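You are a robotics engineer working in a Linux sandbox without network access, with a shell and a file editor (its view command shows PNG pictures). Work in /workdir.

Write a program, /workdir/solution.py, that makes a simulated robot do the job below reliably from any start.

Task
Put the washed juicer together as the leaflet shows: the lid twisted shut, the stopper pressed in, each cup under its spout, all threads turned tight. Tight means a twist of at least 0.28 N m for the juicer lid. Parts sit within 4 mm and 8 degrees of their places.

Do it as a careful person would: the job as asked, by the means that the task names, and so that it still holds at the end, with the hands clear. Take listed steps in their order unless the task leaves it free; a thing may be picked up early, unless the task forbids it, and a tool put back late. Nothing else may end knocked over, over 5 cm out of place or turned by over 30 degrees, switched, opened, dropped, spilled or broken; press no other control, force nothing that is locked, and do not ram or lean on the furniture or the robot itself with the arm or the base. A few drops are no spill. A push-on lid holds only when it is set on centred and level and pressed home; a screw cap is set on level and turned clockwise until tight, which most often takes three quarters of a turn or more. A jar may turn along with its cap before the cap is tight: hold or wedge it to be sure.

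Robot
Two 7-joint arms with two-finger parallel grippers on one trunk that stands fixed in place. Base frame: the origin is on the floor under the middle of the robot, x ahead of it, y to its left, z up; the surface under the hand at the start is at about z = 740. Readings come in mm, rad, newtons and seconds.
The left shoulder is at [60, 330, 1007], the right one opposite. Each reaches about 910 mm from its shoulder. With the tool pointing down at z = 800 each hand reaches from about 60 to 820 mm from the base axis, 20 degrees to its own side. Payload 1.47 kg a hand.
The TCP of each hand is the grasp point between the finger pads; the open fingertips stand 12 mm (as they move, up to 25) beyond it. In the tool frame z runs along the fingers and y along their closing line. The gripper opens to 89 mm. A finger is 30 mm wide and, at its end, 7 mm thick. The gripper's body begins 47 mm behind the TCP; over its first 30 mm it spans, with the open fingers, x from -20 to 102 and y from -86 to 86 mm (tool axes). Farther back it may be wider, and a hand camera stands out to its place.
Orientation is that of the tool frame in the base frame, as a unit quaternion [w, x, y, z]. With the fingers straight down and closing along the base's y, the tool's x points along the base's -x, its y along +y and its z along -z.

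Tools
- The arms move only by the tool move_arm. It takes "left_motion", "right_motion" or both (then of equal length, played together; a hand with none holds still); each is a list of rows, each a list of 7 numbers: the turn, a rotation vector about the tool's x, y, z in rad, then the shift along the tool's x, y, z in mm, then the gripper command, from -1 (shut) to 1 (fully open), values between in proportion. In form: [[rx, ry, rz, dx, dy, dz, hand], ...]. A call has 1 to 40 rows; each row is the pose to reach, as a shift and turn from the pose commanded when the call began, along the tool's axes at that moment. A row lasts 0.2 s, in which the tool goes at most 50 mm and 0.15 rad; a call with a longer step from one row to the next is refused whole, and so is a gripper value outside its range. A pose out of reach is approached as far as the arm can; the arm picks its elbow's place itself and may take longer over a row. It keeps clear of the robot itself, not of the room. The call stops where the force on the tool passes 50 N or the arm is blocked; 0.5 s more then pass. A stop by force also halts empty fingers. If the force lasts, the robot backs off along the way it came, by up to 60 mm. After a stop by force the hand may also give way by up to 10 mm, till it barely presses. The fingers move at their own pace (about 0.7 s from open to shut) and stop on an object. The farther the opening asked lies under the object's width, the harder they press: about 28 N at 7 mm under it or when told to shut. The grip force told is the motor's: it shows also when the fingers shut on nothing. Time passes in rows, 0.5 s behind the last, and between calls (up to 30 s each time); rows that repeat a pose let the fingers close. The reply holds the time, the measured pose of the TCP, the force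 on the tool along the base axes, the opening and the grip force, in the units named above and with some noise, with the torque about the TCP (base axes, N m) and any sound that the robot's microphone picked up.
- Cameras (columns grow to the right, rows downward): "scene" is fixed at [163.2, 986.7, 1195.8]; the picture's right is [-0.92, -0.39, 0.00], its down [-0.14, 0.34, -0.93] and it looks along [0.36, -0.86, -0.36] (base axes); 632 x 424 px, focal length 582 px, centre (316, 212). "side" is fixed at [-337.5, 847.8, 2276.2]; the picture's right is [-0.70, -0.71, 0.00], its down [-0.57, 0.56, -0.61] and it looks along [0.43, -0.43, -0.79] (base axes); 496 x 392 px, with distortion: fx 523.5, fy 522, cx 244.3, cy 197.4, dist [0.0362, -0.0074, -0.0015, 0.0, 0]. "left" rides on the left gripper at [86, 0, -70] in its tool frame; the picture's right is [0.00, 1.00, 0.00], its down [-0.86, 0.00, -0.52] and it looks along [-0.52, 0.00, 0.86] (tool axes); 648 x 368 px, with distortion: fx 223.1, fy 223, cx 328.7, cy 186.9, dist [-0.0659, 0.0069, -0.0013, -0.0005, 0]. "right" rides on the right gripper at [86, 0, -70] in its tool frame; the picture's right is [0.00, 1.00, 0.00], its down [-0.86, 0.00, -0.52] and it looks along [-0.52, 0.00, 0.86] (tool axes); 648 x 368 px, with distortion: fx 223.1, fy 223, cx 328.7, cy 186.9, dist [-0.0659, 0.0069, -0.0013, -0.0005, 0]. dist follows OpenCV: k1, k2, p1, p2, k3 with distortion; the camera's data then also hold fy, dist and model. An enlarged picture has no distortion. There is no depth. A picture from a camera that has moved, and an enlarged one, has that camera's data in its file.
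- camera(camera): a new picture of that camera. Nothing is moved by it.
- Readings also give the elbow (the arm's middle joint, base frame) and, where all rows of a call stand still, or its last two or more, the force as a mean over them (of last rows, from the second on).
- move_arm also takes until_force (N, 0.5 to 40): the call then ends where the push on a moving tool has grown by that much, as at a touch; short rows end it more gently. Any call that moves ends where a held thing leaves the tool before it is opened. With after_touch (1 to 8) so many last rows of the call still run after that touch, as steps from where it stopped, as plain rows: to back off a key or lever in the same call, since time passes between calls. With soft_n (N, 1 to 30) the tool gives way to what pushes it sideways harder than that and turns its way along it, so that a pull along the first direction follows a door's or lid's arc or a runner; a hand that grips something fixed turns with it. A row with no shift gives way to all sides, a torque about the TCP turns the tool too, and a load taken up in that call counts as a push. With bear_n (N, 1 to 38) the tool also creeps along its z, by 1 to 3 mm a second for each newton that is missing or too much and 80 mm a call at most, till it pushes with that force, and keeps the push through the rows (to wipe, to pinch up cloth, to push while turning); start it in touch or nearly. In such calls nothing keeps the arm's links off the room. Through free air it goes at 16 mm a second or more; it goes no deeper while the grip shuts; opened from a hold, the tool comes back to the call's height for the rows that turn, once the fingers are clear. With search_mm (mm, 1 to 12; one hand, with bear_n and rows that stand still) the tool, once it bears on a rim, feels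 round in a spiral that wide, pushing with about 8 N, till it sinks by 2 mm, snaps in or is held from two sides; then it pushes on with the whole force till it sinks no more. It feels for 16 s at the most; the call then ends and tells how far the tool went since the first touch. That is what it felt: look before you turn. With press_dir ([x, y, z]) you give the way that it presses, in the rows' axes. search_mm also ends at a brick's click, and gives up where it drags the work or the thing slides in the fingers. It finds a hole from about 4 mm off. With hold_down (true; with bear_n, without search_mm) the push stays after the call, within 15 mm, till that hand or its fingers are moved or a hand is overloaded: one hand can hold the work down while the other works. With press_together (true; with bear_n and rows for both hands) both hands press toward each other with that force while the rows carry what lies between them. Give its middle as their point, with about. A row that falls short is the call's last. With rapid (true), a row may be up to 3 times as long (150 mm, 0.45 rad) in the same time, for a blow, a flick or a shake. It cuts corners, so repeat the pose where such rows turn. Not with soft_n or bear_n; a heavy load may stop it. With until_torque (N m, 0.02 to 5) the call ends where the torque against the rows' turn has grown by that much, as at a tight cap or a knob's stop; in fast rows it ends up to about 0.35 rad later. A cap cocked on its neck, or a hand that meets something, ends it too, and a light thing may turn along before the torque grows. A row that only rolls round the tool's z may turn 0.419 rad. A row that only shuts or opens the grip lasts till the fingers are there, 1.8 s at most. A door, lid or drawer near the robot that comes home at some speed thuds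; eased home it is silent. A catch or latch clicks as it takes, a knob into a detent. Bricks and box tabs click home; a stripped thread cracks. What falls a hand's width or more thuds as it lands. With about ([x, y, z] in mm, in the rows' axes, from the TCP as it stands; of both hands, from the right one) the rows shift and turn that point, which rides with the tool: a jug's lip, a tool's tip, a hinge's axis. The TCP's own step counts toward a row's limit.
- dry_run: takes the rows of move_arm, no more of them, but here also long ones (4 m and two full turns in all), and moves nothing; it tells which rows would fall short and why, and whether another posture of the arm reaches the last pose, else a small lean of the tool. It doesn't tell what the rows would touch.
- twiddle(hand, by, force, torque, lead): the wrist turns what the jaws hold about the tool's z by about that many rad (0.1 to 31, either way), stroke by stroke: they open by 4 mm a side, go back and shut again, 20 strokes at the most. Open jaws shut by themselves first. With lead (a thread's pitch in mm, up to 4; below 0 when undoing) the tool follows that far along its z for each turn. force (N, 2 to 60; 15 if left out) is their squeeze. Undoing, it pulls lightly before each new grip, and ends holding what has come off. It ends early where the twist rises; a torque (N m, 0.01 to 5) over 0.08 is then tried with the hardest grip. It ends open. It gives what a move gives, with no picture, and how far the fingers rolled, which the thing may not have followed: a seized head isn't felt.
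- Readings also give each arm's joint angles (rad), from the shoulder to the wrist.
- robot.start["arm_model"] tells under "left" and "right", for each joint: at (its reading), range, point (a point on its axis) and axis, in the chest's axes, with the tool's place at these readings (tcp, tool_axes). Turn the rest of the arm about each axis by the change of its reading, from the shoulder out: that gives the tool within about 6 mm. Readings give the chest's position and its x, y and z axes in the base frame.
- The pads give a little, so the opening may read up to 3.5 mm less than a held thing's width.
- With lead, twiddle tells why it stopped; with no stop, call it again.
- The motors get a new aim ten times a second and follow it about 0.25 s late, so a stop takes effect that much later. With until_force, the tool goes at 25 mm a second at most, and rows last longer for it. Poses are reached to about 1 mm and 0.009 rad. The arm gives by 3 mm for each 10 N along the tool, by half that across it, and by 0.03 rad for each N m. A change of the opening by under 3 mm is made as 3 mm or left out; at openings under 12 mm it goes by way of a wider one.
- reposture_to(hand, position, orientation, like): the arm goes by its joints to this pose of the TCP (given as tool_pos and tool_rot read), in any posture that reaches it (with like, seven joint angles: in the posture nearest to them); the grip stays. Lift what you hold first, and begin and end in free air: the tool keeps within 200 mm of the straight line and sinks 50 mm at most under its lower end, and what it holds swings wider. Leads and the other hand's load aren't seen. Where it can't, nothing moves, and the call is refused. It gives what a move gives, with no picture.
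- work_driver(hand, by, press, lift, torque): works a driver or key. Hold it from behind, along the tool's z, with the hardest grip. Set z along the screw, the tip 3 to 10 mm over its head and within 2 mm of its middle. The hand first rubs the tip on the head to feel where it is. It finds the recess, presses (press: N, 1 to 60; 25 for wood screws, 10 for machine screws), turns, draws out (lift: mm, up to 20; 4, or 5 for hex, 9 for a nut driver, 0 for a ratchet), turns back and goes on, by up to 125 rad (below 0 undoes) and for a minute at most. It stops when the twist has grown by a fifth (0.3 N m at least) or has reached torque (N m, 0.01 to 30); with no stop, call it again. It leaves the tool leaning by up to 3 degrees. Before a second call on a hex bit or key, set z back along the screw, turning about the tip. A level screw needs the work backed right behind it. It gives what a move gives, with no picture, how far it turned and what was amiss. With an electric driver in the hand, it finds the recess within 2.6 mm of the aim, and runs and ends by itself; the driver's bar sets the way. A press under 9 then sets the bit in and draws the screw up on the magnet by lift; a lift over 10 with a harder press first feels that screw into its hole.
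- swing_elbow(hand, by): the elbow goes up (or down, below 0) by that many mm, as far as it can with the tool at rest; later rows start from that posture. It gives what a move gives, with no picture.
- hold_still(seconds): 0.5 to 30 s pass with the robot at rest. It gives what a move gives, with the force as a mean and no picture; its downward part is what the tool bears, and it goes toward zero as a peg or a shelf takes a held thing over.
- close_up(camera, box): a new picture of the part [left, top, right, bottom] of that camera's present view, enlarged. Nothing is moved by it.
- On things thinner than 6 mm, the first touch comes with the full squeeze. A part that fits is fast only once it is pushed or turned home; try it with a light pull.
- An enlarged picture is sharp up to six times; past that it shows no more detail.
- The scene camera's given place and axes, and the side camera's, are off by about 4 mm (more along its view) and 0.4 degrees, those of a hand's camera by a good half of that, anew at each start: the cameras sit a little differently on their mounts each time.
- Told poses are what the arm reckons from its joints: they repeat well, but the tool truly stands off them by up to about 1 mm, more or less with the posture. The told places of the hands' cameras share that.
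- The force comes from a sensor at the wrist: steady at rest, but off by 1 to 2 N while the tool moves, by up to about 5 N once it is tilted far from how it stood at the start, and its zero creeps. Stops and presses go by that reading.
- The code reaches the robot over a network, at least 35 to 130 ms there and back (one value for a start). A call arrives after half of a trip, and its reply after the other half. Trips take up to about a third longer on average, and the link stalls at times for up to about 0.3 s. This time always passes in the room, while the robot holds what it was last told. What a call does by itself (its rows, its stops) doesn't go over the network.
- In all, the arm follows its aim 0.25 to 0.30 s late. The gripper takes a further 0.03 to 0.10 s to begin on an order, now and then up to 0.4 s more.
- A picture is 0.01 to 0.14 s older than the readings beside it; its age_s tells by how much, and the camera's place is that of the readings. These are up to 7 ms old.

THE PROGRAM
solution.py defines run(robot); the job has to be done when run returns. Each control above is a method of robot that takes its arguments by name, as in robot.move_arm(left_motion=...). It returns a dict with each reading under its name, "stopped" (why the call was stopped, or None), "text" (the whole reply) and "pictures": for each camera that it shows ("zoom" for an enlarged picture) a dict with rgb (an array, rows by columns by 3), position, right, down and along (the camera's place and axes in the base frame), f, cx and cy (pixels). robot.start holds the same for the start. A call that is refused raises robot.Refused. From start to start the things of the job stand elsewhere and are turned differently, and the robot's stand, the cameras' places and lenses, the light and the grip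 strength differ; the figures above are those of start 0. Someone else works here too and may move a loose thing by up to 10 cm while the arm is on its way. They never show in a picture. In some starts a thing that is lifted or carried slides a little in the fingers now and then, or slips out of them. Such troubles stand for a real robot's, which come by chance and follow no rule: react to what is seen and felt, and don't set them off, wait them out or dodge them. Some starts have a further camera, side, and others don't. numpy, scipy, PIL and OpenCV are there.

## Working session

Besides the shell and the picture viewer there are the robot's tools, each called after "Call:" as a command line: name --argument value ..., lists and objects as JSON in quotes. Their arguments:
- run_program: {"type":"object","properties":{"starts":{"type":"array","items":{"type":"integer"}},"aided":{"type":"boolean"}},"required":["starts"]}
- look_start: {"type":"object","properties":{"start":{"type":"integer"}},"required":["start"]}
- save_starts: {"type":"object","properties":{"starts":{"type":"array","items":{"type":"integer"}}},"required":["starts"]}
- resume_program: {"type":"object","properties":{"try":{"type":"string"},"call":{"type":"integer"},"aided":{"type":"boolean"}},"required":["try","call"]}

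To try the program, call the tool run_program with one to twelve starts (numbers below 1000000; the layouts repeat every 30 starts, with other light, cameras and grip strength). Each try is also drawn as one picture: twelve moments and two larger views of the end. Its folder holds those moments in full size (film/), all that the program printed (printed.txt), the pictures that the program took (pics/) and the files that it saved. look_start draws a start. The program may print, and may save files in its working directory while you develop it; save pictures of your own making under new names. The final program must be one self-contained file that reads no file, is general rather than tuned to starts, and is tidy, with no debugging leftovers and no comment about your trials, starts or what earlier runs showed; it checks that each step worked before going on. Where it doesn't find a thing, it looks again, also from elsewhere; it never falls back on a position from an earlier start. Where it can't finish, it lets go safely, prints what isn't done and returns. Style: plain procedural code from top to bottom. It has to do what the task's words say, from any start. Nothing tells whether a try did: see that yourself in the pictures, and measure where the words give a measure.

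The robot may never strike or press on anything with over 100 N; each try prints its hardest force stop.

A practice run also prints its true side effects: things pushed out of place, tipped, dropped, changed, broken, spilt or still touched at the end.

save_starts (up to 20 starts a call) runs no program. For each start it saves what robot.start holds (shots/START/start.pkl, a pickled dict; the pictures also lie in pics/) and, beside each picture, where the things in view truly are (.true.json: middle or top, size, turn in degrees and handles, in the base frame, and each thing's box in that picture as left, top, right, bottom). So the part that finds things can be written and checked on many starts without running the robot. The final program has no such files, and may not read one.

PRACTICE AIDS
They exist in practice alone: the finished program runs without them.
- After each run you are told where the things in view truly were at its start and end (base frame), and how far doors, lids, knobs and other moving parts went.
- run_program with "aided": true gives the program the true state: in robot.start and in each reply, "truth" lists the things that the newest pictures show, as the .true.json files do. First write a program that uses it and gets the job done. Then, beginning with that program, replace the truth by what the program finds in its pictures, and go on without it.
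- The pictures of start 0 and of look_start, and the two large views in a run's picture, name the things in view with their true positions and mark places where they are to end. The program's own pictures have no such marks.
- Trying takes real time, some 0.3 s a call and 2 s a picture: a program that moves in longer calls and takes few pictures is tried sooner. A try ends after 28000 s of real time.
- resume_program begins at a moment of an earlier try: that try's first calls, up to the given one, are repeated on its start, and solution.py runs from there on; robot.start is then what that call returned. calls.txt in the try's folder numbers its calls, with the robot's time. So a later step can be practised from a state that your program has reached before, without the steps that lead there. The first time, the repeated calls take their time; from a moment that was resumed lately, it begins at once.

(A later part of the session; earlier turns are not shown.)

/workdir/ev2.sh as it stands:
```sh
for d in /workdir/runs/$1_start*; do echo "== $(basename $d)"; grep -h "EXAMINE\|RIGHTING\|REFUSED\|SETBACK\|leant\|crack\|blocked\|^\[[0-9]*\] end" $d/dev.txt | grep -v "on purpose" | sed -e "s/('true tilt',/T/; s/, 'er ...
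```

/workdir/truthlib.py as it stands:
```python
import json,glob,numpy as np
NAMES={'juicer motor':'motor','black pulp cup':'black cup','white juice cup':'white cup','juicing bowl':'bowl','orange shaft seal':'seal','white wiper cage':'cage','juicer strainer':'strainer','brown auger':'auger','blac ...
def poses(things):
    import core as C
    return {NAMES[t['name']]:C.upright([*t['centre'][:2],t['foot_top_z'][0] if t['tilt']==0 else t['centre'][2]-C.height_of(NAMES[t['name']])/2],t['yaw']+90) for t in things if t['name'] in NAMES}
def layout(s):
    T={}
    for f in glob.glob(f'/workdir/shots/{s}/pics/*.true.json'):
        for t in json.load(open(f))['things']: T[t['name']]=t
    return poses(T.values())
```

```bash
cd /workdir && sh ev2.sh 049 30; cat inject2.py
```

```text
== 049_start13
[460] #376 EXAMINE strainer at [ 668.  -276.7  794.6] mark 0.64 tilt 0 T 0 [-0.4, -0.6, -0.6]))
[556] #775 EXAMINE auger at [581.6 150.8 784.7] mark 0.53 tilt 4 T 4 [-0.7,  0.3, -0.9]))
[610] #1207 EXAMINE auger at [612.2 156.4 771.2] mark 0.11 tilt 37 T 99 [-76.8,  -7.9,  13.3]))
[624] #1266 EXAMINE auger at [591.8 159.1 783. ] mark 0.08 tilt 75 T 99 [-107.2,  -39.1,   12.8]))
[639] #1325 EXAMINE auger at [698.5 146.8 769.8] mark 0.41 tilt 99 T 99 [ 0.3, -0.1, -0. ]))
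[639] RIGHTING auger left width 48 from -77/20 to -150/20 at [444.7  40.  773. ] relay
[706] #1746 EXAMINE auger at [414.7  24.5 784.1] mark 0.43 tilt 86 T 85 [ 0.5, -0.1,  0.9]))
[706] RIGHTING auger left width 20 from 30/41 to -45/45 at [410.   20.  740.1] upright
[724] SETBACK set_aside the auger slipped out of the fingers
[759] #2167 EXAMINE auger at [421.8   0.6 784.8] mark 0.40 tilt 82 T 85 [-0.2, -1.2,  2.7]))
[759] RIGHTING auger left width 20 from 20/47 to -44/35 at [440.  -10.  740.1] upright
[785] SETBACK set_aside it was not recognised in the fingers
[1047] end table 740.0828607233857 elbow {'left': (355.0, 756), 'right': (344.1, 455)}
== 049_start16
[281] #404 EXAMINE stopper at [531.2 -66.7 757.7] mark 0.74 tilt 4 T 0 [-0.4,  0.3, -0.3]))
[535] #901 EXAMINE auger at [555.  373.  771.2] mark 0.42 tilt 86 T 85 [-0.4, -0.3,  0.7]))
[535] RIGHTING auger left width 20 from 39/21 to -90/65 at [410.  80. 740.] upright
[651] #1351 EXAMINE auger at [501.7  11.3 771.7] mark 0.11 tilt 58 T 85 [109.7,  44.6,  17.1]))
[665] #1410 EXAMINE auger at [396.1 -17.6 770.9] mark 0.40 tilt 85 T 85 [0.7, 0.1, 1. ]))
[665] RIGHTING auger right width 48 from 7/0 to 150/0 at [385.  119.8 763.6] relay
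[725] #1831 EXAMINE auger at [378.2 138.3 785.7] mark 0.25 tilt 83 T 85 [ 5.5, -4.9, 12.1]))
[725] RIGHTING auger right width 20 from 148/38 to 15/45 at [380.  140.  740.4] upright
[1024] #2249 EXAMINE pusher at [ 556.5 -222.8  766.3] mark 0.41 tilt 85 T 85 [0.1, 1.1, 0.6]))
[1024] RIGHTING pusher right width 26 from -41/35 to 0/50 at [410.  -10.  740.4] upright
[1092] end table 740.3557432932461 elbow {'left': (350.1, 838), 'right': (359.1, 760)}
== 049_start2
[314] #490 EXAMINE stopper at [ 533.5 -145.1  756.7] mark 0.44 tilt 82 T 90 [ 0.5, -0.4,  1.8]))
[314] RIGHTING none stopper
[314] RIGHTING cage right width 5 from 31/0 to 45/0 at [470.  -10.  739.6] upright
[378] #856 EXAMINE stopper at [ 533.6 -144.1  756.8] mark 0.54 tilt 90 T 90 [-0.1, -0.1, -1.6]))
[378] RIGHTING stopper right width 22 from 2/30 to -0/60 at [470.  110.  739.6] upright
[694] #1387 EXAMINE auger at [552.8 388.8 768.5] mark 0.42 tilt 86 T 85 [-1. , -0.1,  0.3]))
[694] RIGHTING auger left width 20 from 34/21 to 45/65 at [470. 230. 740.] upright
[791] #1837 EXAMINE auger at [403.  157.  783.8] mark 0.30 tilt 80 T 85 [ 0.2, -0.5,  3.5]))
[791] RIGHTING auger left width 20 from 39/45 to -61/35 at [410. 170. 740.] upright
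[817] SETBACK set_aside it was not recognised in the fingers
[1098] #2256 EXAMINE pusher at [ 579.4 -200.8  765. ] mark 0.42 tilt 83 T 85 [ 0.7, -0.9, -0.1]))
[1098] RIGHTING pusher right width 26 from 15/23 to -60/60 at [ 500.  -400.   739.6] upright
[1115] SETBACK set_aside the pusher slipped out of the fingers
[1118] end table 739.6340053290718 elbow {'left': (350.1, 902), 'right': (355.2, 409)}
== 049_start204
[133] #349 EXAMINE black cup at [443.5 163.6 794.4] mark 0.65 tilt 12 T 12 [ 0.1,  0.5, -0.4]))
[566] #877 EXAMINE auger at [488.3 224.2 783.9] mark 0.57 tilt 0 T 0 [-0.8,  0.7,  0. ]))
[617] #1309 EXAMINE auger at [495.4  98.1 783.9] mark 0.10 tilt 81 T 85 [ 548. , -586.8,  746.7]))
[630] #1368 EXAMINE auger at [510.7  94.2 785.2] mark 0.10 tilt 74 T 85 [ 550.4, -572.3,  747.5]))
[645] #1427 EXAMINE auger at [743.6 130.6 784.2] mark 0.12 tilt 38 T 85 [ 803.4, -542.8,  760.9]))
[675] #1824 EXAMINE auger at [541.7 124.  779.5] mark 0.08 tilt 43 T 85 [ 568.5, -565.5,  761.6]))
[688] #1883 EXAMINE auger at [508.9  44.7 771.3] mark 0.15 tilt 90 T 85 [ 557.7, -635.5,  748.2]))
[701] #1942 EXAMINE auger at [512.5  97.5 784.4] mark 0.19 tilt 84 T 85 [ 584.1, -588.3,  746.8]))
[729] #2349 EXAMINE auger at [499.  102.9 783. ] mark 0.11 tilt 69 T 85 [ 554.6, -580.6,  754.4]))
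[742] #2408 EXAMINE auger at [453.2  78.4 771. ] mark 0.12 tilt 65 T 85 [ 508.3, -586.5,  755.1]))
[755] #2467 EXAMINE auger at [508.1  64.5 777.1] mark 0.14 tilt 81 T 85 [ 551.2, -589.2,  746.3]))
[755] SETBACK GAVE UP auger {'name': 'brown auger', 'centre': [-46.0, 673.0, 23.0], 'size': [50.0, 50.0, 81.0], 'yaw': 91.0, 'tilt': 85, 'fo
[951] #2912 EXAMINE auger at [773.4 171.4 783.7] mark 0.15 tilt 48 T 85 [ 829.6, -524.1,  759.6]))
[951] end table 739.7810083236418 elbow {'left': (349.9, 740), 'right': (346.0, 485)}
== 049_start21
[356] #910 EXAMINE gate at [543.8 -87.7 759.7] mark 0.54 tilt 62 T 66 [-0. , -0.5, -0.4]))
[356] RIGHTING gate right width 36 from -5/0 to 60/0 at [453.8  12.  745.7] relay
[416] #1711 EXAMINE gate at [438.3  20.2 746.9] mark 0.56 tilt 80 T 90 [0. , 0.5, 2. ]))
[416] RIGHTING gate right width 26 from -32/40 to 75/40 at [440.   20.  740.1] upright
[476] SETBACK gate the gate is not where it was
[513] #2541 EXAMINE gate at [435.4   8.6 750.4] mark 0.55 tilt 94 T 90 [-0.2,  1.7,  2.1]))
[513] RIGHTING gate left width 36 from -15/0 to -60/0 at [455.5  29.  748.7] relay
[570] #3342 EXAMINE gate at [439.6  22.  751. ] mark 0.50 tilt 96 T 90 [0.4, 0.6, 0.8]))
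[570] RIGHTING gate left width 36 from -60/0 to -60/0 at [485.5  28.9 750.3] relay
[625] #4153 EXAMINE gate at [470.5  21.6 748.5] mark 0.49 tilt 86 T 90 [0.4, 0.4, 1.4]))
[625] RIGHTING gate left width 26 from 32/51 to -60/35 at [470.   20.  740.1] upright
[625] end table 740.076702997921 elbow {'left': (355.0, 622), 'right': (344.0, 417)}
== 049_start252
[68] #7 EXAMINE lid at [418.  337.9 797.9] mark 0.35 tilt 0 T 0 [ 0.4,  0.3, -0.5]))
[540] #591 EXAMINE auger at [499.7 124.3 776.5] mark 0.33 tilt 87 T 86 [ 0.5,  0.1, -0.1]))
[540] RIGHTING auger right width 48 from 104/20 to 30/20 at [415.  100.2 763.5] relay
[600] #1012 EXAMINE auger at [390.5  83.  784.8] mark 0.26 tilt 87 T 85 [-0.1, -0.5,  1.4]))
[600] RIGHTING auger left width 20 from 29/42 to -75/45 at [380.  80. 740.] upright
[627] SETBACK set_aside it was not recognised in the fingers
[709] #1463 EXAMINE auger at [420.9 -42.2 772. ] mark 0.31 tilt 85 T 85 [ 0.7, -0.2,  2.3]))
[709] RIGHTING auger left width 20 from -110/30 to 0/55 at [410. -10. 740.] upright
[954] #1640 EXAMINE hopper at [ 439.5 -163.4  763.7] mark 0.61 tilt 0 T 0 [-0.8, -0.3, -1.4]))
[1051] REFUSED reposture<follow_by_joints<travel reposture_to was refused: it found no way there; nothing moved
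[1052] REFUSED reposture<follow_by_joints<travel reposture_to was refused: it found no way there; nothing moved
[1063] #1989 EXAMINE pusher at [ 555.2 -387.4  764.1] mark 0.11 tilt 68 T 85 [ 24.7, -14.6,   4.9]))
[1074] #2037 EXAMINE pusher at [ 529.7 -365.6  790.1] mark 0.51 tilt 85 T 85 [-1.2, -0.2, -1.9]))
[1074] RIGHTING pusher right width 26 from -46/0 to 150/0 at [419.7  27.1 756.9] relay
[1129] end table 739.9458262139675 elbow {'left': (362.9, 742), 'right': (603.9, 1051)}
== 049_start26
[153] #400 EXAMINE white cup at [ 470.9 -170.2  796.1] mark 0.74 tilt 62 T 61 [0.2, 0.4, 1. ]))
[168] #730 EXAMINE stopper at [475.7  41.1 755.5] mark 0.02 tilt 90 T 5 [ -9.3, 216.5,  -5.3]))
[183] #778 EXAMINE stopper at [743.9 259.6 757.1] mark 0.03 tilt 89 T 5 [266.9, 430.9,   1.1]))
[199] #826 EXAMINE stopper at [608.  29. 757.] mark 0.03 tilt 91 T 5 [118.4, 201.9,  -5.1]))
[232] #1156 EXAMINE stopper at [608.  71. 757.] mark 0.20 tilt 72 T 5 [ 92.4, 255. ,  -1. ]))
[262] #1486 EXAMINE stopper at [477.8  22.7 754.6] mark 0.02 tilt 90 T 5 [ -6.6, 199.2,  -2.8]))
[278] #1534 EXAMINE stopper at [775.8 252.8 757.4] mark 0.02 tilt 88 T 5 [294.8, 428.8,  -1.6]))
[291] #1582 EXAMINE stopper at [602.5 318.2 757.1] mark 0.04 tilt 80 T 5 [101.7, 486.4,  -1.4]))
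[291] RIGHTING white cup right width 58 from 78/22 to 97/40 at [380. -10. 740.] upright
[355] #1929 EXAMINE stopper at [ 495.9 -170.2  758. ] mark 0.89 tilt 0 T 0 [ 0.1, -0.8,  0.8]))
[744] #2482 EXAMINE auger at [386.  242.9 784.4] mark 0.29 tilt 84 T 85 [ 1. , -0.7,  1.7]))
[744] RIGHTING auger left width 20 from 8/6 to -30/6 at [414.9  89.9 763. ] relay
[798] #2903 EXAMINE auger at [379.2  84.8 784.3] mark 0.34 tilt 87 T 85 [ 1. , -3.2,  3.4]))
[798] RIGHTING auger right width 20 from -30/47 to 75/40 at [380.  50. 740.] upright
[808] REFUSED reposture<follow_by_joints<travel reposture_to was refused: it found no way there; nothing moved
[810] SETBACK set_aside the right arm did not get where it was sent
[843] #3323 EXAMINE auger at [379.4  83.  784.8] mark 0.35 tilt 88 T 85 [ 1.1, -3.9,  4.2]))
[843] RIGHTING auger right width 20 from 150/38 to 90/50 at [410.  80. 740.] upright
[853] REFUSED reposture<follow_by_joints<travel reposture_to was refused: it found no way there; nothing moved
[855] SETBACK set_aside the right arm did not get where it was sent
[888] #3743 EXAMINE auger at [379.3  84.7 784.5] mark 0.33 tilt 88 T 85 [ 1. , -4.1,  4.5]))
[888] RIGHTING auger right width 20 from -30/48 to 75/40 at [380.  50. 740.] upright
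[898] REFUSED reposture<follow_by_joints<travel reposture_to was refused: it found no way there; nothing moved
[900] SETBACK set_aside the right arm did not get where it was sent
[923] end table 740.0138762790647 elbow {'left': (351.0, 259), 'right': (355.1, 903)}
== 049_start29
[277] #414 EXAMINE stopper at [ 477.8 -214.5  758. ] mark 0.55 tilt 105 T 105 [-0.1, -0.9,  0.6]))
[277] RIGHTING stopper right width 26 from 52/0 to 60/0 at [390.9 -16.3 757. ] relay
[337] #764 EXAMINE stopper at [381.1  27.1 757. ] mark 0.48 tilt 97 T 90 [ 0.7, -0.2,  0.9]))
[337] RIGHTING stopper right width 26 from 61/0 to 60/0 at [421.2 103.5 753.8] relay
[395] #1104 EXAMINE stopper at [411.9 112.5 757.2] mark 0.55 tilt 95 T 90 [ 0.3, -0.4,  0.2]))
[395] RIGHTING stopper right width 22 from -31/60 to 74/35 at [380.  80. 740.] upright
[706] #1635 EXAMINE auger at [485.7 248.2 771.6] mark 0.38 tilt 93 T 93 [0.8, 0.1, 0.3]))
[706] RIGHTING auger left width 20 from -88/3 to -30/3 at [445.   -0.2 767.1] relay
[766] #2056 EXAMINE auger at [429.1 -15.4 771.3] mark 0.42 tilt 86 T 85 [ 0.4, -1.7,  0.5]))
[766] RIGHTING auger right width 20 from -31/41 to 75/45 at [380.  -10.  739.8] upright
[793] SETBACK set_aside it was not recognised in the fingers
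[871] #2507 EXAMINE auger at [440.9  71.2 784.2] mark 0.30 tilt 85 T 85 [ 0.4, -0.1,  2. ]))
[871] RIGHTING auger left width 20 from -81/45 to -61/40 at [380.  80. 740.] upright
[893] SETBACK set_aside it was not recognised in the fingers
[1148] #2926 EXAMINE pusher at [ 540.5 -250.   766. ] mark 0.44 tilt 83 T 85 [-0.7, -0.1, -0.4]))
[1148] RIGHTING pusher right width 26 from -66/23 to 91/60 at [410.  -40.  739.8] upright
[1148] end table 739.8357874587473 elbow {'left': (362.1, 334), 'right': (345.0, 305)}
== 049_start5
[501] #581 EXAMINE auger at [601.6 241.4 769.7] mark 0.12 tilt 83 T 85 [-106. , -267.3,    3.4]))
[516] #640 EXAMINE auger at [742.2  34.1 770.4] mark 0.08 tilt 46 T 85 [  25.4, -430.2,   14.9]))
[529] #699 EXAMINE auger at [563.7 242.6 769.9] mark 0.12 tilt 70 T 85 [-147.3, -263.3,   15.6]))
[560] #1106 EXAMINE auger at [728.1  90.1 777.3] mark 0.10 tilt 87 T 85 [  28.3, -400.8,    3.6]))
[573] #1165 EXAMINE auger at [622.1 248.6 783.4] mark 0.15 tilt 82 T 85 [-107. , -255.5,    3. ]))
[584] #1224 EXAMINE auger at [590.1 208.2 783.4] mark 0.11 tilt 39 T 85 [-108.1, -293.2,   16.6]))
[612] #1631 EXAMINE auger at [598.9 231.7 770.9] mark 0.08 tilt 78 T 85 [-111. , -266.7,    4.3]))
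[624] #1690 EXAMINE auger at [587.6 219.7 784.1] mark 0.12 tilt 67 T 85 [-142.8, -264.1,    9.2]))
[640] #1749 EXAMINE auger at [712.5 493.5 771.1] mark 0.44 tilt 86 T 85 [0. , 0.4, 0.4]))
[640] RIGHTING auger left width 20 from 5/4 to -150/4 at [505.   40.2 762.7] relay
[707] #2170 EXAMINE auger at [471.   15.2 768.9] mark 0.42 tilt 86 T 85 [ 0.3,  0.3, -0.6]))
[707] RIGHTING auger left width 20 from 30/46 to -45/40 at [470.   50.  739.3] upright
[733] SETBACK set_aside it was not recognised in the fingers
[815] #2621 EXAMINE auger at [689.  -28.3 778. ] mark 0.11 tilt 86 T 85 [ 121.8, -137.8,  746.5]))
[830] #2680 EXAMINE auger at [586.5  24.7 782.7] mark 0.08 tilt 78 T 85 [  9. , -71.6, 756.2]))
[844] #2739 EXAMINE auger at [726.2  77.4 776.7] mark 0.07 tilt 51 T 85 [165.8,  -5.9, 759.8]))
[862] end table 739.2903629870102 elbow {'left': (365.9, 657), 'right': (343.0, 448)}
== 049_start8
[343] #870 EXAMINE gate at [374.1 -66.  761.8] mark 0.17 tilt 0 T 180 [-0.3, -3.5,  5.6]))
[357] #983 EXAMINE gate at [376.7 -44.  762.5] mark 0.18 tilt 84 T 180 [-5.1, -0.1, -4.9]))
[370] #1096 EXAMINE gate at [585.7  66.3 762.1] mark 0.04 tilt 48 T 180 [195.7, 135.6,   2. ]))
[383] #1188 EXAMINE hopper at [ 484.  -129.1  763.1] mark 0.55 tilt 0 T 0 [ 0. ,  0.2, -0.7]))
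[413] #1963 EXAMINE gate at [375.7 -65.1 762. ] mark 0.26 tilt 92 T 180 [-3.6, -0.2, -3.7]))
[413] RIGHTING gate right width 12 from 1/27 to -15/65 at [380. -10. 740.] upright
[417] RIGHTING gate right width 36 from 91/0 to -60/0 at [ 515.6 -421.   754.5] relay
[421] SETBACK set_aside the gate is not where it was
[455] #2754 EXAMINE gate at [374.7 -65.9 761.8] mark 0.32 tilt 95 T 180 [-3.2, -1.2, -3.6]))
[455] RIGHTING gate right width 36 from 93/0 to -60/0 at [ 515.5 -421.   756.2] relay
[463] SETBACK set_aside the gate is not where it was
[496] #3535 EXAMINE gate at [374.  -66.4 761.8] mark 0.27 tilt 92 T 180 [-3.5, -1.4, -0.1]))
[496] RIGHTING gate right width 12 from 1/27 to -15/65 at [380. -10. 740.] upright
[551] SETBACK gate the gate is not where it was
[573] end table 740.0966460581052 elbow {'left': (344.1, 358), 'right': (490.0, 340)}
"""dev: let parts fall on their way, then go on with the job"""
import core as C, dev, numpy as np, traceback, sys
def run(robot):
    S,save=dev.hook(C); W=C.world; S['cap']=2600
    rng=np.random.default_rng(int(robot.start['pictures']['left']['rgb'].sum()))
    left={'auger':2,'pusher':1}; left[rng.choice(['black cup','white cup','strainer','hopper','gate','stopper'])]=1
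    take0=C.take; dp=C.do_part
    def take(name,planner):
        plan=take0(name,planner)
        if left.get(name) and planner is C.plan_grip:
            left[name]-=1; h=plan['hand']; T=C.tool(h)
            for _ in range(50):
                tilt=rng.uniform(0,20) if name in('stopper','gate','hopper') else rng.uniform(15,35); a=C.azimuth(h,T[:3,3])-90+rng.uniform(-100,100)
                G=C.shifted(T,C.UP*(rng.uniform(800,880)-C.foot(h))+(C.seat_of(name)-T)[:3,3]*(1,1,0)*rng.uniform(0,0.6)); G[:3,:3]=C.rotation(np.r_[C.arc(tilt,a)[0],0])@G[:3,:3]
                if C.strain(h,G)<10 and C.room(C.carried(G,C.hand_points(h)),C.columns([name])*(1,1,0,1,1))>5: C.travel(h,G); break
            W['poses'][name]=C.tool(h)@W['load']; W['holding'][h]=None
            C.set_grip(h,C.opening(h)+6); C.call('hold_still',seconds=0.5); S['say']('DROP',name,round(tilt))
            C.lose(name,'was dropped on purpose')
        return plan
    C.take=take
    def do_part(name):
        if not dp(name):
            S['say']('SETBACK GAVE UP',name,S['rawall'].get(name))
            try: C.clear_hands()
            except C.Setback as e: print('clear',e)
            if name not in W['poses']: W['poses'][name]=C.upright((2000,0,0))
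            if name in('bowl','lid','hopper'): return False
        return True
    C.do_part=do_part
    try: C.run(robot)
    except Exception: traceback.print_exc(file=sys.stdout)
    finally: S['say']('end',list(C.world['fitted']),'table',C.world['table'],'elbow',S['elbow']); save()
```

```bash
cd /workdir && cat dev.py | head -150; cat show.py
```

```text
"""Development hooks: log views, fits and touches against the truth."""
import pickle, numpy as np, time, os, sys, traceback
np.set_printoptions(precision=1,suppress=True,linewidth=200)
import truthlib
from scipy.spatial.transform import Rotation as Rot
def six(T): return np.r_[T[:3,3],Rot.from_matrix(T[:3,:3]).as_rotvec(degrees=True)]
def hook(C):
    W=C.world; S=dict(log=[],n=0,truth={},out=open('dev.txt','w'),fits=[],snap={},seen={},inhand={},elbow=dict(left=(0,0),right=(0,0)),tilt={},rawall={})
    def say(*a): print(f"[{S['n']}]",*a,file=S['out'],flush=True)
    S['say']=say
    def caller(d=2): return sys._getframe(d).f_code.co_name
    def chain(): 
        f=sys._getframe(2); o=[]
        while f and len(o)<3:
            if f.f_code.co_name not in('play','call','<genexpr>','wrapped','fit','look','<lambda>'): o.append(f.f_code.co_name)
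            f=f.f_back
        return '<'.join(o)
    call0=C.call
    T0=time.time()
    def call(control,**k):
        if S['n']>S.get('cap',1500) or time.time()-T0>2700: raise RuntimeError('dev cap')
        try: r=call0(control,**k)
        except C.Refusal as e: say('REFUSED',chain(),str(e)[:200]); raise
        S['n']+=1
        if control=='reposture_to':
            h=k['hand']; d=np.abs(np.array(r[h+'_joint angles'])-k['like']).max(); txt=[l[:200] for l in r['text'].split('\n') if any(w in l for w in('stopped','heard','reach','left the','leant','short','block'))]
            if d>0.1 or txt: say('POSTURE',chain(),h,'off %.2f'%d,txt)
        if 'truth' in r:
            new=truthlib.poses(r['truth']); cur=S.get('cur')
            for h in C.HANDS:
                n=W['holding'][h]
                if not n: S['inhand'].pop(h,None); continue
                S['taken']=True
                for t in r['truth']:
                    if truthlib.NAMES.get(t['name'])==n:
                        now=np.r_[C.carried(C.inverse(C.tool(h)),np.array(t['centre'])),t['tilt']]; was=S['inhand'].setdefault(h,now)
                        if np.linalg.norm((now-was)[:3])>3: say('SLID',n,'tool frame',now-was,'base',C.tool(h)[:3,:3]@(now-was)[:3],'z',t['centre'][2],chain()); S['inhand'][h]=now
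            for t in r['truth']:
                n=truthlib.NAMES.get(t['name'])
                if n and n in S['truth'] and not(n==cur and S.get('taken')):
                    d=(new[n]-S['truth'][n])[:3,3]
                    if np.linalg.norm(d)>4: say('MOVED',n,d,'to',new[n][:3,3],'tilt',t['tilt'],'last seen at call',S['seen'].get(n),'during',cur,chain())
                if n: S['seen'][n]=S['n']
                if n and t['tilt']>12 and S['tilt'].get(n)!=t['tilt']: S['tilt'][n]=t['tilt']; say('TILTED',t)
            S['truth'].update(new); S['raw']=r['truth']; S.setdefault('rawall',{}).update({truthlib.NAMES.get(t['name']):t for t in r['truth']})
        if control=='close_up': S['pic']=r['pictures']['zoom']
        if control=='move_arm':
            h='left' if 'left_motion' in k else 'right'
            txt=[l for l in r['text'].split('\n') if any(w in l for w in('stopped','heard','reach','went','sank','left the','leant','felt','slid','drag','short','block'))]
            if len(k)>1 or txt:
                n=W['holding'][h]; ft=(C.tool(h)@W['load'])[2,3] if n else C.tool(h)[2,3]
                say(chain(),h,{a:b for a,b in k.items() if 'motion' not in a and a!='press_dir'},'foot' if n else 'tcp','%.1f'%ft,'F',np.array(r[h+'_force']),'Tz %.2f'%r[h+'_ft_torque'][2],'op %.1f'%r[h+'_opening'],' / '.join(t.replace('the force on the tool changed by as much as was asked','touch').split('; the commanded pose')[0][:200] for t in sorted(txt,key=lambda t:'heard' not in t)))
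        if control=='hold_still':
            for h in C.HANDS:
                if W['holding'][h]: say(chain(),h,'foot %.1f'%(C.tool(h)@W['load'])[2,3],'F',np.array(r[h+'_mean force']),'Tz %.2f'%r[h+'_ft_torque'][2])
        for h in C.HANDS:
            if h+'_elbow' in r: S['elbow'][h]=max(S['elbow'][h],(r[h+'_elbow'][1]*C.SIDE[h] if S['n']>4 else 0,S['n']))
        return r
    C.call=call
    look0=C.look
    def look(hand,pts):
        v=look0(hand,pts); p=S['pic']; v['id']=len(S['log'])
        S['log'].append(dict(tag=caller(),dist=C.carried(C.inverse(v['camera']),pts)[:,2].mean(),n=S['n'],hand=hand,pic={k:p[k] for k in('rgb','position','right','down','along','f','cx','cy')},tool={h:C.tool(h) for h in C.HANDS},opening={h:C.opening(h) for h in C.HANDS},mount=W['mount'][hand],truth=dict(S['truth']),raw=S.get('raw'),holding=dict(W['holding'])))
        return v
    C.look=look
    fit0=C.fit
    def fit(views,model,pose,spread,others,*a):
        F,m=fit0(views,model,pose,spread,others,*a); who=caller()
        if who in('fit_loose','fit_fallen'): who=caller(3)
        if who in('<listcomp>','fit_loose'): who=caller(4)
        if who in('<listcomp>',): who=caller(5)
        if who not in('hunt','hunt_fallen','examine'):
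            n=list(model)[0]; T=S['log'][views[-1]['id']]['truth'].get(n); P=F@model[n]; mid=C.carried(P,C.UP*C.height_of(n)/2)
            e='' if T is None else 'err %s yaw %.1f lean %.1f'%(np.r_[mid[:2],P[2,3]]-T[:3,3],C.wrap(C.yaw_of(P)-C.yaw_of(T)),C.lean_of(P))
            say(f'#{len(S["fits"])}',who,n,'mark %.2f'%m,'chg',six(C.inverse(pose)@F),e)
            S['fits'].append(dict(who=who,ids=[v['id'] for v in views],model=dict(model),pose=pose,spread=spread,others=dict(others),a=a,F=F,mark=m))
        return F,m
    C.fit=fit
    fp=C.fit_part
    def fit_part(name):
        say('=====',name,'t=%.0f'%W['reading']['time'],'wall %.0f'%(time.time()-T0)); S['cur']=name; S['taken']=False
        S['snap'][S['n']]={k:(dict(v) if isinstance(v,dict) else v) for k,v in W.items() if k not in('robot','reading')}
        try: return fp(name)
        except C.Setback as e: say('SETBACK',name,e); raise
    C.fit_part=fit_part
    pg=C.plan_grip
    def plan_grip(*a,**k):
        p=pg(*a,**k)
        if p: G=W['poses'][a[0]]@p['grasp']; say('plan',p['hand'],'heading %.0f tilt %.0f turn %.0f'%(C.yaw_of(G),C.lean_of(G),p['turn']))
        return p
    C.plan_grip=plan_grip
    pr=C.plan_aside
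    def plan_aside(*a,**k):
        p=pr(*a,**k)
        if p: G=W['poses'][a[0]]@p['grasp']; H=p['rest']@p['grasp']; say('RIGHTING',a[0],p['hand'],'width',p['width'],'from %.0f/%.0f to %.0f/%.0f'%(C.yaw_of(G),C.lean_of(G),C.yaw_of(H),C.lean_of(H)),'at',p['rest'][:3,3],'relay' if C.toppled(p['rest']) else 'upright')
        else: say('RIGHTING none',a[0])
        return p
    C.plan_aside=plan_aside
    ex=C.examine
    def examine(name,place):
        P,m=ex(name,place); t=[t for t in S.get('raw') or [] if truthlib.NAMES.get(t['name'])==name]
        S['fits'].append(dict(who='examine',ids=[len(S['log'])-2,len(S['log'])-1],model=C.alone(name),pose=P,place=place,spread=None,others=C.scene([name]),a=(),F=P,mark=m))
        T=S['rawall'].get(name)
        say(f'#{len(S["fits"])-1} EXAMINE',name,'at',place,'mark %.2f tilt %.0f'%(m,np.degrees(np.arccos(P[2,2]))),'' if T is None else ('true tilt',T['tilt'],'err',C.middle_of(name,P)-T['centre']))
        return P,m
    C.examine=examine
    su=C.set_aside
    def set_aside(name):
        try: su(name)
        except C.Setback as e: say('SETBACK set_aside',e); raise
    C.set_aside=set_aside
    def save():
        pickle.dump(dict(log=S['log'],fits=S['fits'],snap=S['snap'],worktop=W['worktop'],table=W['table']),open('log.pkl','wb'))
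    return S,save
def run(C,robot):
    S,save=hook(C)
    try: C.run(robot)
    except Exception: traceback.print_exc(file=sys.stdout)
    finally: S['say']('end',list(C.world['fitted']),'table',C.world['table'],'elbow',S['elbow']); save()
from vt import *
import sys
ims=[]
for a in sys.argv[1:]:
    if 'start' in a: D=runlog(a); continue
    if a[0]=='v': ims.append(overlay(lview(D,int(a[1:])),C.alone('seal'),np.eye(4),txt=a)); continue
    f=D['fits'][int(a)]; v=lview(D,f['ids'][-1])
    e,p=C.features(v,f['model'],f['F'],f['others'],*f['a'][1:2]); s,c=C.likeness(v,e,p,f['F'][None],.8)
    ims.append(overlay(v,f['model'],f['F'],f['others'],txt=f"#{a} {f['who']} m{f['mark']:.2f} s{s[0]:.2f} c{c[0]:.2f} n{len(e)}"))
tools.grid(ims,3 if len(ims)>4 else 2,'m.png')
```

```bash
cd /workdir && grep -n -A22 "^\[600\] RIGHTING" runs/049_start252/dev.txt | cut -c1-200 | head -50; echo; grep -n -A16 "^\[798\] RIGHTING" runs/049_start26/dev.txt | cut -c1-260 | head -40
```

```text
1129:[600] RIGHTING auger left width 20 from 29/42 to -75/45 at [380.  80. 740.] upright
1130:[600] RIGHTING auger left width 20 from 29/42 to -75/45 at [380.  80. 740.] upright
1131-[604] #1013 sight auger mark 0.35 chg [ 0.8  0.4 -0.8 -0.3 -0.3 -0.6] err [ 0.9 -0.6 38.8] yaw -140.2 lean 86.5
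1132-[604] RIGHTING auger left width 20 from 30/42 to -75/45 at [380.  80. 740.] upright
1133-[611] #1014 take auger mark 0.30 chg [-0.2 -0.8 -0.1  0.2  0.1 -0. ] err [ 0.6  0.2 39. ] yaw -140.5 lean 86.6
1134-[615] feel_way<take<take left {'until_force': 6} tcp 778.0 F [-0.3 -0.3  0.1] Tz 0.01 op 33.6 
1135-[619] TILTED {'name': 'brown auger', 'centre': [388.0, 68.0, 889.0], 'size': [50.0, 50.0, 81.0], 'yaw': -153.0, 'tilt': 72, 'foot_top_z': [851.0, 928.0]}
1136-[620] TILTED {'name': 'brown auger', 'centre': [389.0, 57.0, 879.0], 'size': [50.0, 50.0, 81.0], 'yaw': -174.0, 'tilt': 58, 'foot_top_z': [835.0, 923.0]}
1137-[621] TILTED {'name': 'brown auger', 'centre': [386.0, 51.0, 871.0], 'size': [50.0, 50.0, 81.0], 'yaw': 168.0, 'tilt': 45, 'foot_top_z': [823.0, 918.0]}
1138-[622] TILTED {'name': 'brown auger', 'centre': [381.0, 52.0, 864.0], 'size': [50.0, 50.0, 81.0], 'yaw': 150.0, 'tilt': 32, 'foot_top_z': [815.0, 912.0]}
1139-[623] TILTED {'name': 'brown auger', 'centre': [376.0, 60.0, 862.0], 'size': [50.0, 50.0, 81.0], 'yaw': 134.0, 'tilt': 18, 'foot_top_z': [815.0, 908.0]}
1140-[627] #1015 check_load auger mark 0.09 chg [ 0.6  0.   0.1 -0.   0.2  0. ] err [ 0.8 -1.7 -1.2] yaw -94.8 lean 0.3
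1141-[627] #1016 check_load auger mark 0.08 chg [-1.9  0.1 -1.1 -0.   0.1 -0. ] err [ 0.1  0.9 -2.2] yaw -94.8 lean 0.1
1142-[627] #1017 check_load auger mark 0.06 chg [ 1.8  0.1  0.3 -0.  -0.1 -0. ] err [ 0.   1.  -9.5] yaw -94.8 lean 0.1
1143-[627] #1018 check_load auger mark 0.08 chg [-0.4 -0.1  0.4  0.  -0.4  0. ] err [ -0.7   4.2 -11.6] yaw -94.8 lean 0.4
1144-[627] #1019 check_load auger mark 0.10 chg [-0.9  0.4 -3.3 -0.   1.5 -0. ] err [ 0.8 -2.8 -1.6] yaw -94.8 lean 1.6
1145-[627] SETBACK set_aside it was not recognised in the fingers
1146-[629] feel_way<put_back<clear_hands left {'until_force': 3} foot 740.1 F [-0.7 -0.7  1.3] Tz -0.09 op 20.0 stopped in row 21 (left hand): touch
1147-[631] feel_way<let_go<put_back left {'until_force': 10} tcp 870.8 F [-0.5 -0.6  1.1] Tz -0.07 op 32.3 
1148-[653] #1020 <genexpr> hopper mark 0.00 chg [0. 0. 0. 0. 0. 0.] err [ 1.8  3.6 -0.1] yaw 3.0 lean 0.0
1149-[653] #1021 <genexpr> hopper mark 0.00 chg [0. 0. 0. 0. 0. 0.] err [ 1.8  3.6 -0.1] yaw 3.0 lean 0.0
1150-[653] #1022 <genexpr> hopper mark 0.73 chg [-3.6 -2.8  0.1  0.   0.   0. ] err [-1.8  0.8  0. ] yaw 3.0 lean 0.0
1151-[653] #1023 <genexpr> hopper mark 0.63 chg [-2.5 -1.9  0.2  0.   0.   0. ] err [-0.6  1.7  0.1] yaw 3.0 lean 0.0
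1152-[653] #1024 <genexpr> pusher mark 0.00 chg [0. 0. 0. 0. 0. 0.] err [ 2.4  1.7 -0.1] yaw 3.0 lean 0.0

3037:[798] RIGHTING auger right width 20 from -30/47 to 75/40 at [380.  50. 740.] upright
3038:[798] RIGHTING auger right width 20 from -30/47 to 75/40 at [380.  50. 740.] upright
3039-[803] #2904 sight auger mark 0.48 chg [ 2.7 -1.8  1.5 -0.9  0.2 -0.1] err [ 0.3 -1.3 39.2] yaw 122.4 lean 87.3
3040-[803] RIGHTING auger right width 20 from -29/47 to 90/40 at [380.  80. 740.] upright
3041-[808] REFUSED reposture<follow_by_joints<travel reposture_to was refused: it found no way there; nothing moved
3042-[809] follow<follow_by_joints<travel right {} tcp 834.6 F [-1.5 -4.   0.1] Tz 0.49 op 33.7 right hand out of reach, approached as far as the arm can: row 3 (row 3: the arm would meet the other arm; short by 3.0 mm and 0.087 rad)
3043-[810] follow<travel<take right {} tcp 834.7 F [-1.3 -4.1  0.2] Tz 0.49 op 33.7 right hand out of reach, approached as far as the arm can: row 1 (row 1: the arm would meet the other arm; short by 21.0 mm and 0.087 rad)
3044-[810] SETBACK set_aside the right arm did not get where it was sent
3045-[832] #2905 <genexpr> hopper mark 0.00 chg [0. 0. 0. 0. 0. 0.] err [1.4 0.9 0. ] yaw 0.0 lean 0.0
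3046-[832] #2906 <genexpr> hopper mark 0.00 chg [0. 0. 0. 0. 0. 0.] err [1.4 0.9 0. ] yaw 0.0 lean 0.0
3047-[832] #2907 <genexpr> hopper mark 0.77 chg [-0.5  0.8 -0.7  0.   0.   0. ] err [ 0.8  1.7 -0.7] yaw 0.0 lean 0.0
3048-[832] #2908 <genexpr> hopper mark 0.73 chg [-2.5  2.  -0.   0.   0.   0. ] err [-1.2  2.9 -0. ] yaw 0.0 lean 0.0
3049-[832] #2909 <genexpr> pusher mark 0.00 chg [0. 0. 0. 0. 0. 0.] err [ 0.3 -0.   0. ] yaw 0.0 lean 0.0
3050-[832] #2910 <genexpr> pusher mark 0.00 chg [0. 0. 0. 0. 0. 0.] err [ 0.3 -0.   0. ] yaw 0.0 lean 0.0
3051-[832] #2911 <genexpr> pusher mark 0.74 chg [-0.5 -0.8 -0.2  0.   0.   0. ] err [-0.2 -0.8 -0.2] yaw 0.0 lean 0.0
3052-[832] #2912 <genexpr> pusher mark 0.67 chg [-0.9  0.3 -0.2  0.   0.   0. ] err [-0.6  0.3 -0.2] yaw 0.0 lean 0.0
3053-[832] #2913 <genexpr> lid mark 0.50 chg [-1.9 -1.1 -1.3  0.   0.   0. ] err [ 0.3  0.  -1.3] yaw 1.0 lean 0.0
3054-[832] #2914 <genexpr> lid mark 0.43 chg [-2.3 -0.9 -0.2  0.   0.   0. ] err [-0.2  0.3 -0.1] yaw 1.0 lean 0.0
```

```bash
cd /workdir && python show.py 049_start252 1015 1013 1014 && cat src/b_parts.py | head -150
```

```text
# ---------------------------------------------------------------- the parts

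def path(corners, facing=0, spacing=2.5):
    """Edge points along a chain of corners, as rows of place, tangent and the side they are seen from.

    With facing 1 an anticlockwise chain counts only where its outside faces the camera, with -1 only elsewhere.
    """
    rows = []
    for start, end in itertools.pairwise(np.array(corners, float)):
        count, along = max(1, round(np.linalg.norm(end - start) / spacing)), unit(end - start)
        rows += [(*(start + (end - start) * (k + 0.5) / count), *along, *(facing * np.cross(along, UP)))
                 for k in range(count)]
    return np.array(rows)


def outline(corners, z, facing=0, spacing=2.5):
    return path([(*corner, z) for corner in (*corners, corners[0])], facing, spacing)


def arc(radius, angles, x=0.0, y=0.0):
    return np.c_[x + radius * np.cos(np.radians(angles)), y + radius * np.sin(np.radians(angles))]


def ring(radius, z, facing=0, x=0.0, y=0.0):
    count = int(np.clip(radius * 2, 32, 90))
    return outline(arc(radius / np.cos(np.pi / count), np.arange(count) * 360 / count, x, y), z, facing, 100)


def oblong(half_x, half_y, x=0.0, y=0.0):
    return np.array([(1, 1), (-1, 1), (-1, -1), (1, -1)]) * (half_x, half_y) + (x, y)


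def tube(inner, outer, bottom, top, x=0.0, y=0.0):
    return (x, y, inner, outer, bottom, top)


def spots(radius, z, count=8, x=0.0, y=0.0):
    return np.c_[arc(radius, np.arange(count) * 360 / count, x, y), np.full(count, z)]


def box(half_x, half_y, bottom, top):
    corners = oblong(half_x, half_y)
    posts = [path([(*corner, bottom), (*corner, top)], 0, 1.5) for corner in corners]
    return [outline(corners, z, 0, 1.5) for z in (bottom, top)] + posts


def on_its_side(tilt, colour, painted, *profile, faint=False):
    """How a round part with this profile of radii and heights looks when it has toppled, and at what tilt it rests."""
    radii, heights = np.transpose(profile)
    return dict(rests=[(each, 0) for each in range(tilt, 45, -16)], faint=faint, lines=[], alike=[0],
                rings=[(*corner, 0) for corner in profile],
                flanks=[(*low, *high) for low, high in itertools.pairwise(profile) if high[1] > low[1] + 5],
                paint=[(colour, np.vstack([spots(np.interp(z, heights, radii), z, 12) for z in painted]))])


QUARTER = np.linspace(0, 90, 6)
PLATE = np.vstack([arc(32, QUARTER, 34, 113), arc(32, QUARTER + 90, -34, 113),
                   arc(50, QUARTER + 180, -16, -95), arc(50, QUARTER + 270, 16, -95)])
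THREAD = np.arange(0, 361, 6)
CUP = dict(body=[tube(27, 29, 0, 100)], rings=[(26.5, 100, 0), (29, 99.5, -1), (29, 0.5, 1)], flanks=[(29, 4, 29, 96)],
           entry=14, push=3, grip=dict(width=58, low=62, gap=14))

# The parts in the leaflet's order.
# body: tubes that fill the part; opaque: those that hide things, if not all do.
# rings (radius, z, facing), flanks (two corners of the profile) and lines: the edges that pictures show.
# paint: a colour and places where it shows. cradle: how much of the part the tray's holder hides.
# fallen: its looks when it has toppled. symmetry: the turn after which it is the same, if it is not round;
# alike: turns at which it is easily mistaken for itself.
# seat: its place on the motor; entry: where it starts to go in; push: the force for that, in N.
# margin: how far above its seat it may seem to stop and yet be in, since a slide in the fingers is hard to gauge.
# twist: how far it is turned to and fro to find its key; thread: how far it sinks while it is screwed on.
# held_down: the bowl has to be held meanwhile; snap: the forces, one after another, that press it home.
# nested: the fingers have no room further down, so it is let go just above its seat.
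# grip: its width between the fingers and their gap around it, how low they reach, and the wall's radius
# or the funnel's rim if it is held by that.
PARTS = {
    "motor": dict(
        body=[tube(0, 61, 10, 105), tube(0, 57, 105, 125), tube(0, 49, 125, 131), tube(0, 5, 131, 170),
              tube(0, 64, 0, 9, y=80), tube(0, 64, 0, 9, y=-80)],
        rings=[(50, 130, -1), (50, 125, 1), (58, 124.5, 0)], symmetry=360,
        lines=[outline(PLATE, 9.5, -1, 5), outline(PLATE, 0, 1, 5), outline(arc(5.3, np.arange(6) * 60), 170, 0, 1.3),
               ring(32.5, 13, 0, y=105), ring(32.5, 13, 0, y=-105)],
        paint=[("red", spots(57, 122)), ("black", spots(35, 131)), ("orange", spots(2, 129, x=-55))],
        alike=(0, 180)),
    "black cup": dict(CUP, seat=(0, 105, 10), paint=[("pitch", np.r_[spots(10, 100), spots(20, 100)])],
                      fallen=on_its_side(90, "black", (20, 50, 80), (29, 0.5), (29, 99.5))),
    "white cup": dict(CUP, seat=(0, -105, 10), paint=[("grey", np.r_[spots(20, 100), spots(27.7, 100)])],
                      fallen=on_its_side(90, "white", (20, 50, 80), (29, 0.5), (29, 99.5))),
    "bowl": dict(
        body=[tube(55, 58, 0, 66), tube(0, 17, 10, 24, y=72), tube(0, 17, 10, 24, y=-72),
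              tube(0, 15, 10, 36, y=99), tube(0, 12, 10, 36, y=-98)],
        opaque=[tube(10, 57, 0, 7), *(tube(0, 16, 10, 23, y=y) for y in (70, 80, 90, 99)),
                *(tube(0, 11, 10, 23, y=-y) for y in (65, 75, 85, 95, 104)),
                tube(8, 11, 10, 35, y=-98), *(tube(0, 5.5, 10, 35, x, 99) for x in (-11, -4, 4, 11))],
        rings=[(58.4, 8, 0), (58.3, 66, 0), (55, 66.3, 0), (9, 12, 0)],
        lines=[ring(11.5, 36, -1, y=-98), ring(7.5, 36, 0, y=-98), outline(oblong(16.7, 6.3, y=99), 36, -1, 2),
               outline(oblong(14.7, 4.5, y=99), 36, 0, 2),
               *(path([(side * half, y - side * 14, 24), (side * half, y + side * 14, 24)], -1, 2)
                 for half, y in ((16, 76), (11, -76)) for side in (1, -1))],
        paint=[("black", np.r_[spots(8, 24, 4, y=82), spots(6, 24, 4, y=-80)])],
        seat=(0, 0, 125), entry=170, push=8, twist=4, symmetry=360, alike=(0, 180),
        grip=dict(wall=56.5, width=4, low=42, gap=16, tilts=(0,), headings=(-30, -15, 0, 15, 30))),
    "seal": dict(
        body=[tube(7.5, 16, 0, 9)], rings=[(7.5, 9, 0), (16, 9, 0)], paint=[("orange", spots(12, 9))],
        seat=(0, 0, 137), entry=170, push=25, margin=7, grip=dict(width=32, low=1, gap=12)),
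    "stopper": dict(
        body=[tube(0, 7, 0, 9), tube(0, 11, 9, 26)], opaque=[tube(0, 7, 0, 9), tube(0, 11, 10, 24)],
        rings=[(11, 24.5, -1), (10.8, 10, 1), (6.8, 1.5, 1)], flanks=[(11, 11, 11, 23)],
        paint=[("orange", np.r_[spots(3, 26, 4), spots(8, 26)])],
        fallen=on_its_side(90, "orange", (14, 20), (6.8, 0.5), (6.8, 9), (11, 9.5), (11, 25.3)),
        seat=(0, -98, 152), entry=161, push=10, margin=4, held_down=True, snap=(26, 32, 36),
        grip=dict(width=22, low=12, gap=12)),
    "gate": dict(
        body=[tube(0, 6, 0, 36, x=x) for x in (-7, 0, 7)], opaque=[tube(0, 6, 22, 34, x=x) for x in (-7, 0, 7)],
        lines=[outline(oblong(12.6, 5.6), 35.3, -1, 1.3), outline(oblong(12.6, 5.6), 22.7, 1, 1.3),
               outline(oblong(12.8, 2.8), 0.3, 1, 1.3),
               *(path([(x, y, 1), (x, y, 21)], 0, 2) for x, y in oblong(12.8, 2.8))], cradle=13,
        paint=[("orange", [(*corner, 36) for corner in (*oblong(10, 3), *oblong(3, 3))])],
        fallen=dict(rests=list(itertools.product((50, 72, 90, 108), (0, 90))), faint=True,
                    lines=box(12.8, 5.8, 22.3, 35.7) + box(12.8, 2.8, 0.3, 22),
                    paint=[("orange", [(*at, z) for z in (26, 32) for at in (*oblong(7, 6), *oblong(13, 2))])]),
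        seat=(0, 99, 149), entry=161, push=8, margin=7, symmetry=180, held_down=True,
        grip=dict(width=12, across=26, low=22, gap=12, headings=(0, 90, 180, 270))),
    "cage": dict(
        body=[tube(50, 54, 55, 65), tube(41, 54, 0, 4)],
        rings=[(54.4, 64.7, 0), (50, 63.7, 0), (54.4, 3.8, 0), (40.4, 3.8, 0)],
        lines=[path([(x, y, 10), (x, y, 50)], 0, 4) for x, y in (*oblong(51, 3.5), *oblong(3.5, 51))],
        paint=[("white", np.r_[spots(52, 65), spots(47, 4)]),
               ("orange", [(51 * side, 5.5 * side, z) for side in (1, -1) for z in (15, 25, 35, 45)])], alike=(0, 90),
        fallen=dict(rests=[(90, 0)], lines=[], paint=[("white", np.r_[spots(54, 60, 24), spots(54, 2, 24)])]),
        seat=(0, 0, 137), entry=191, push=6, symmetry=180, nested=True,
        grip=dict(wall=52, width=5, low=47, gap=14,
                  headings=(30, 45, 60, 120, 135, 150, 210, 225, 240, 300, 315, 330))),
    "strainer": dict(
        body=[tube(46, 48, 48, 76), tube(40, 44, 30, 48), tube(35, 39, 15, 30), tube(31, 34, 0, 15)],
        rings=[(46, 76, 0), (48.5, 76, -1), (46, 47, -1), (48.5, 46, 1), (29.5, 7.5, 0)],
        paint=[("amber", np.r_[spots(47, 76, 12), spots(45.5, 66, 12)])],
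        fallen=on_its_side(69, "amber", (53, 68), (31, 0), (33, 7.5), (47, 45.9), (48.5, 46), (48.5, 76)),
        seat=(0, 0, 137), entry=202, push=6, nested=True, grip=dict(wall=46.5, width=4, low=58, gap=14)),
    "auger": dict(
        body=[tube(0, 24, 8, 62), tube(0, 19, 0, 66), tube(0, 10, 66, 81)],
        opaque=[tube(0, 19, 0, 66), tube(0, 10, 66, 80)],
        rings=[(10, 80.3, 0), (19, 66, 0)],
        lines=[path(np.c_[arc(25, -90 - THREAD), 62 - THREAD * 17 / 360]), path([(0, -19, 64), (0, -25, 63)], 0, 0.6)],
        paint=[("brown", spots(16, 66, 12))], alike=range(0, 360, 30),
        fallen=on_its_side(86, "brown", (10, 25, 40, 55), (19, 0.5), (19, 66), (10, 66.1), (10, 80.5), faint=True),
        seat=(0, 0, 146), entry=170, push=8, twist=33, symmetry=360, grip=dict(width=20, low=67.5, gap=14)),
    "lid": dict(
        body=[tube(0, 61.5, 0, 53), tube(18.5, 22, 53, 108)], opaque=[tube(24, 59, 49, 52), tube(58, 61, 2, 50)],
        rings=[(62.5, 51.7, 0), (19, 108, 0), (22.5, 108, 0), (62.6, 10.5, 1), (62, 1.5, 1), (22.5, 52, 1)],
```

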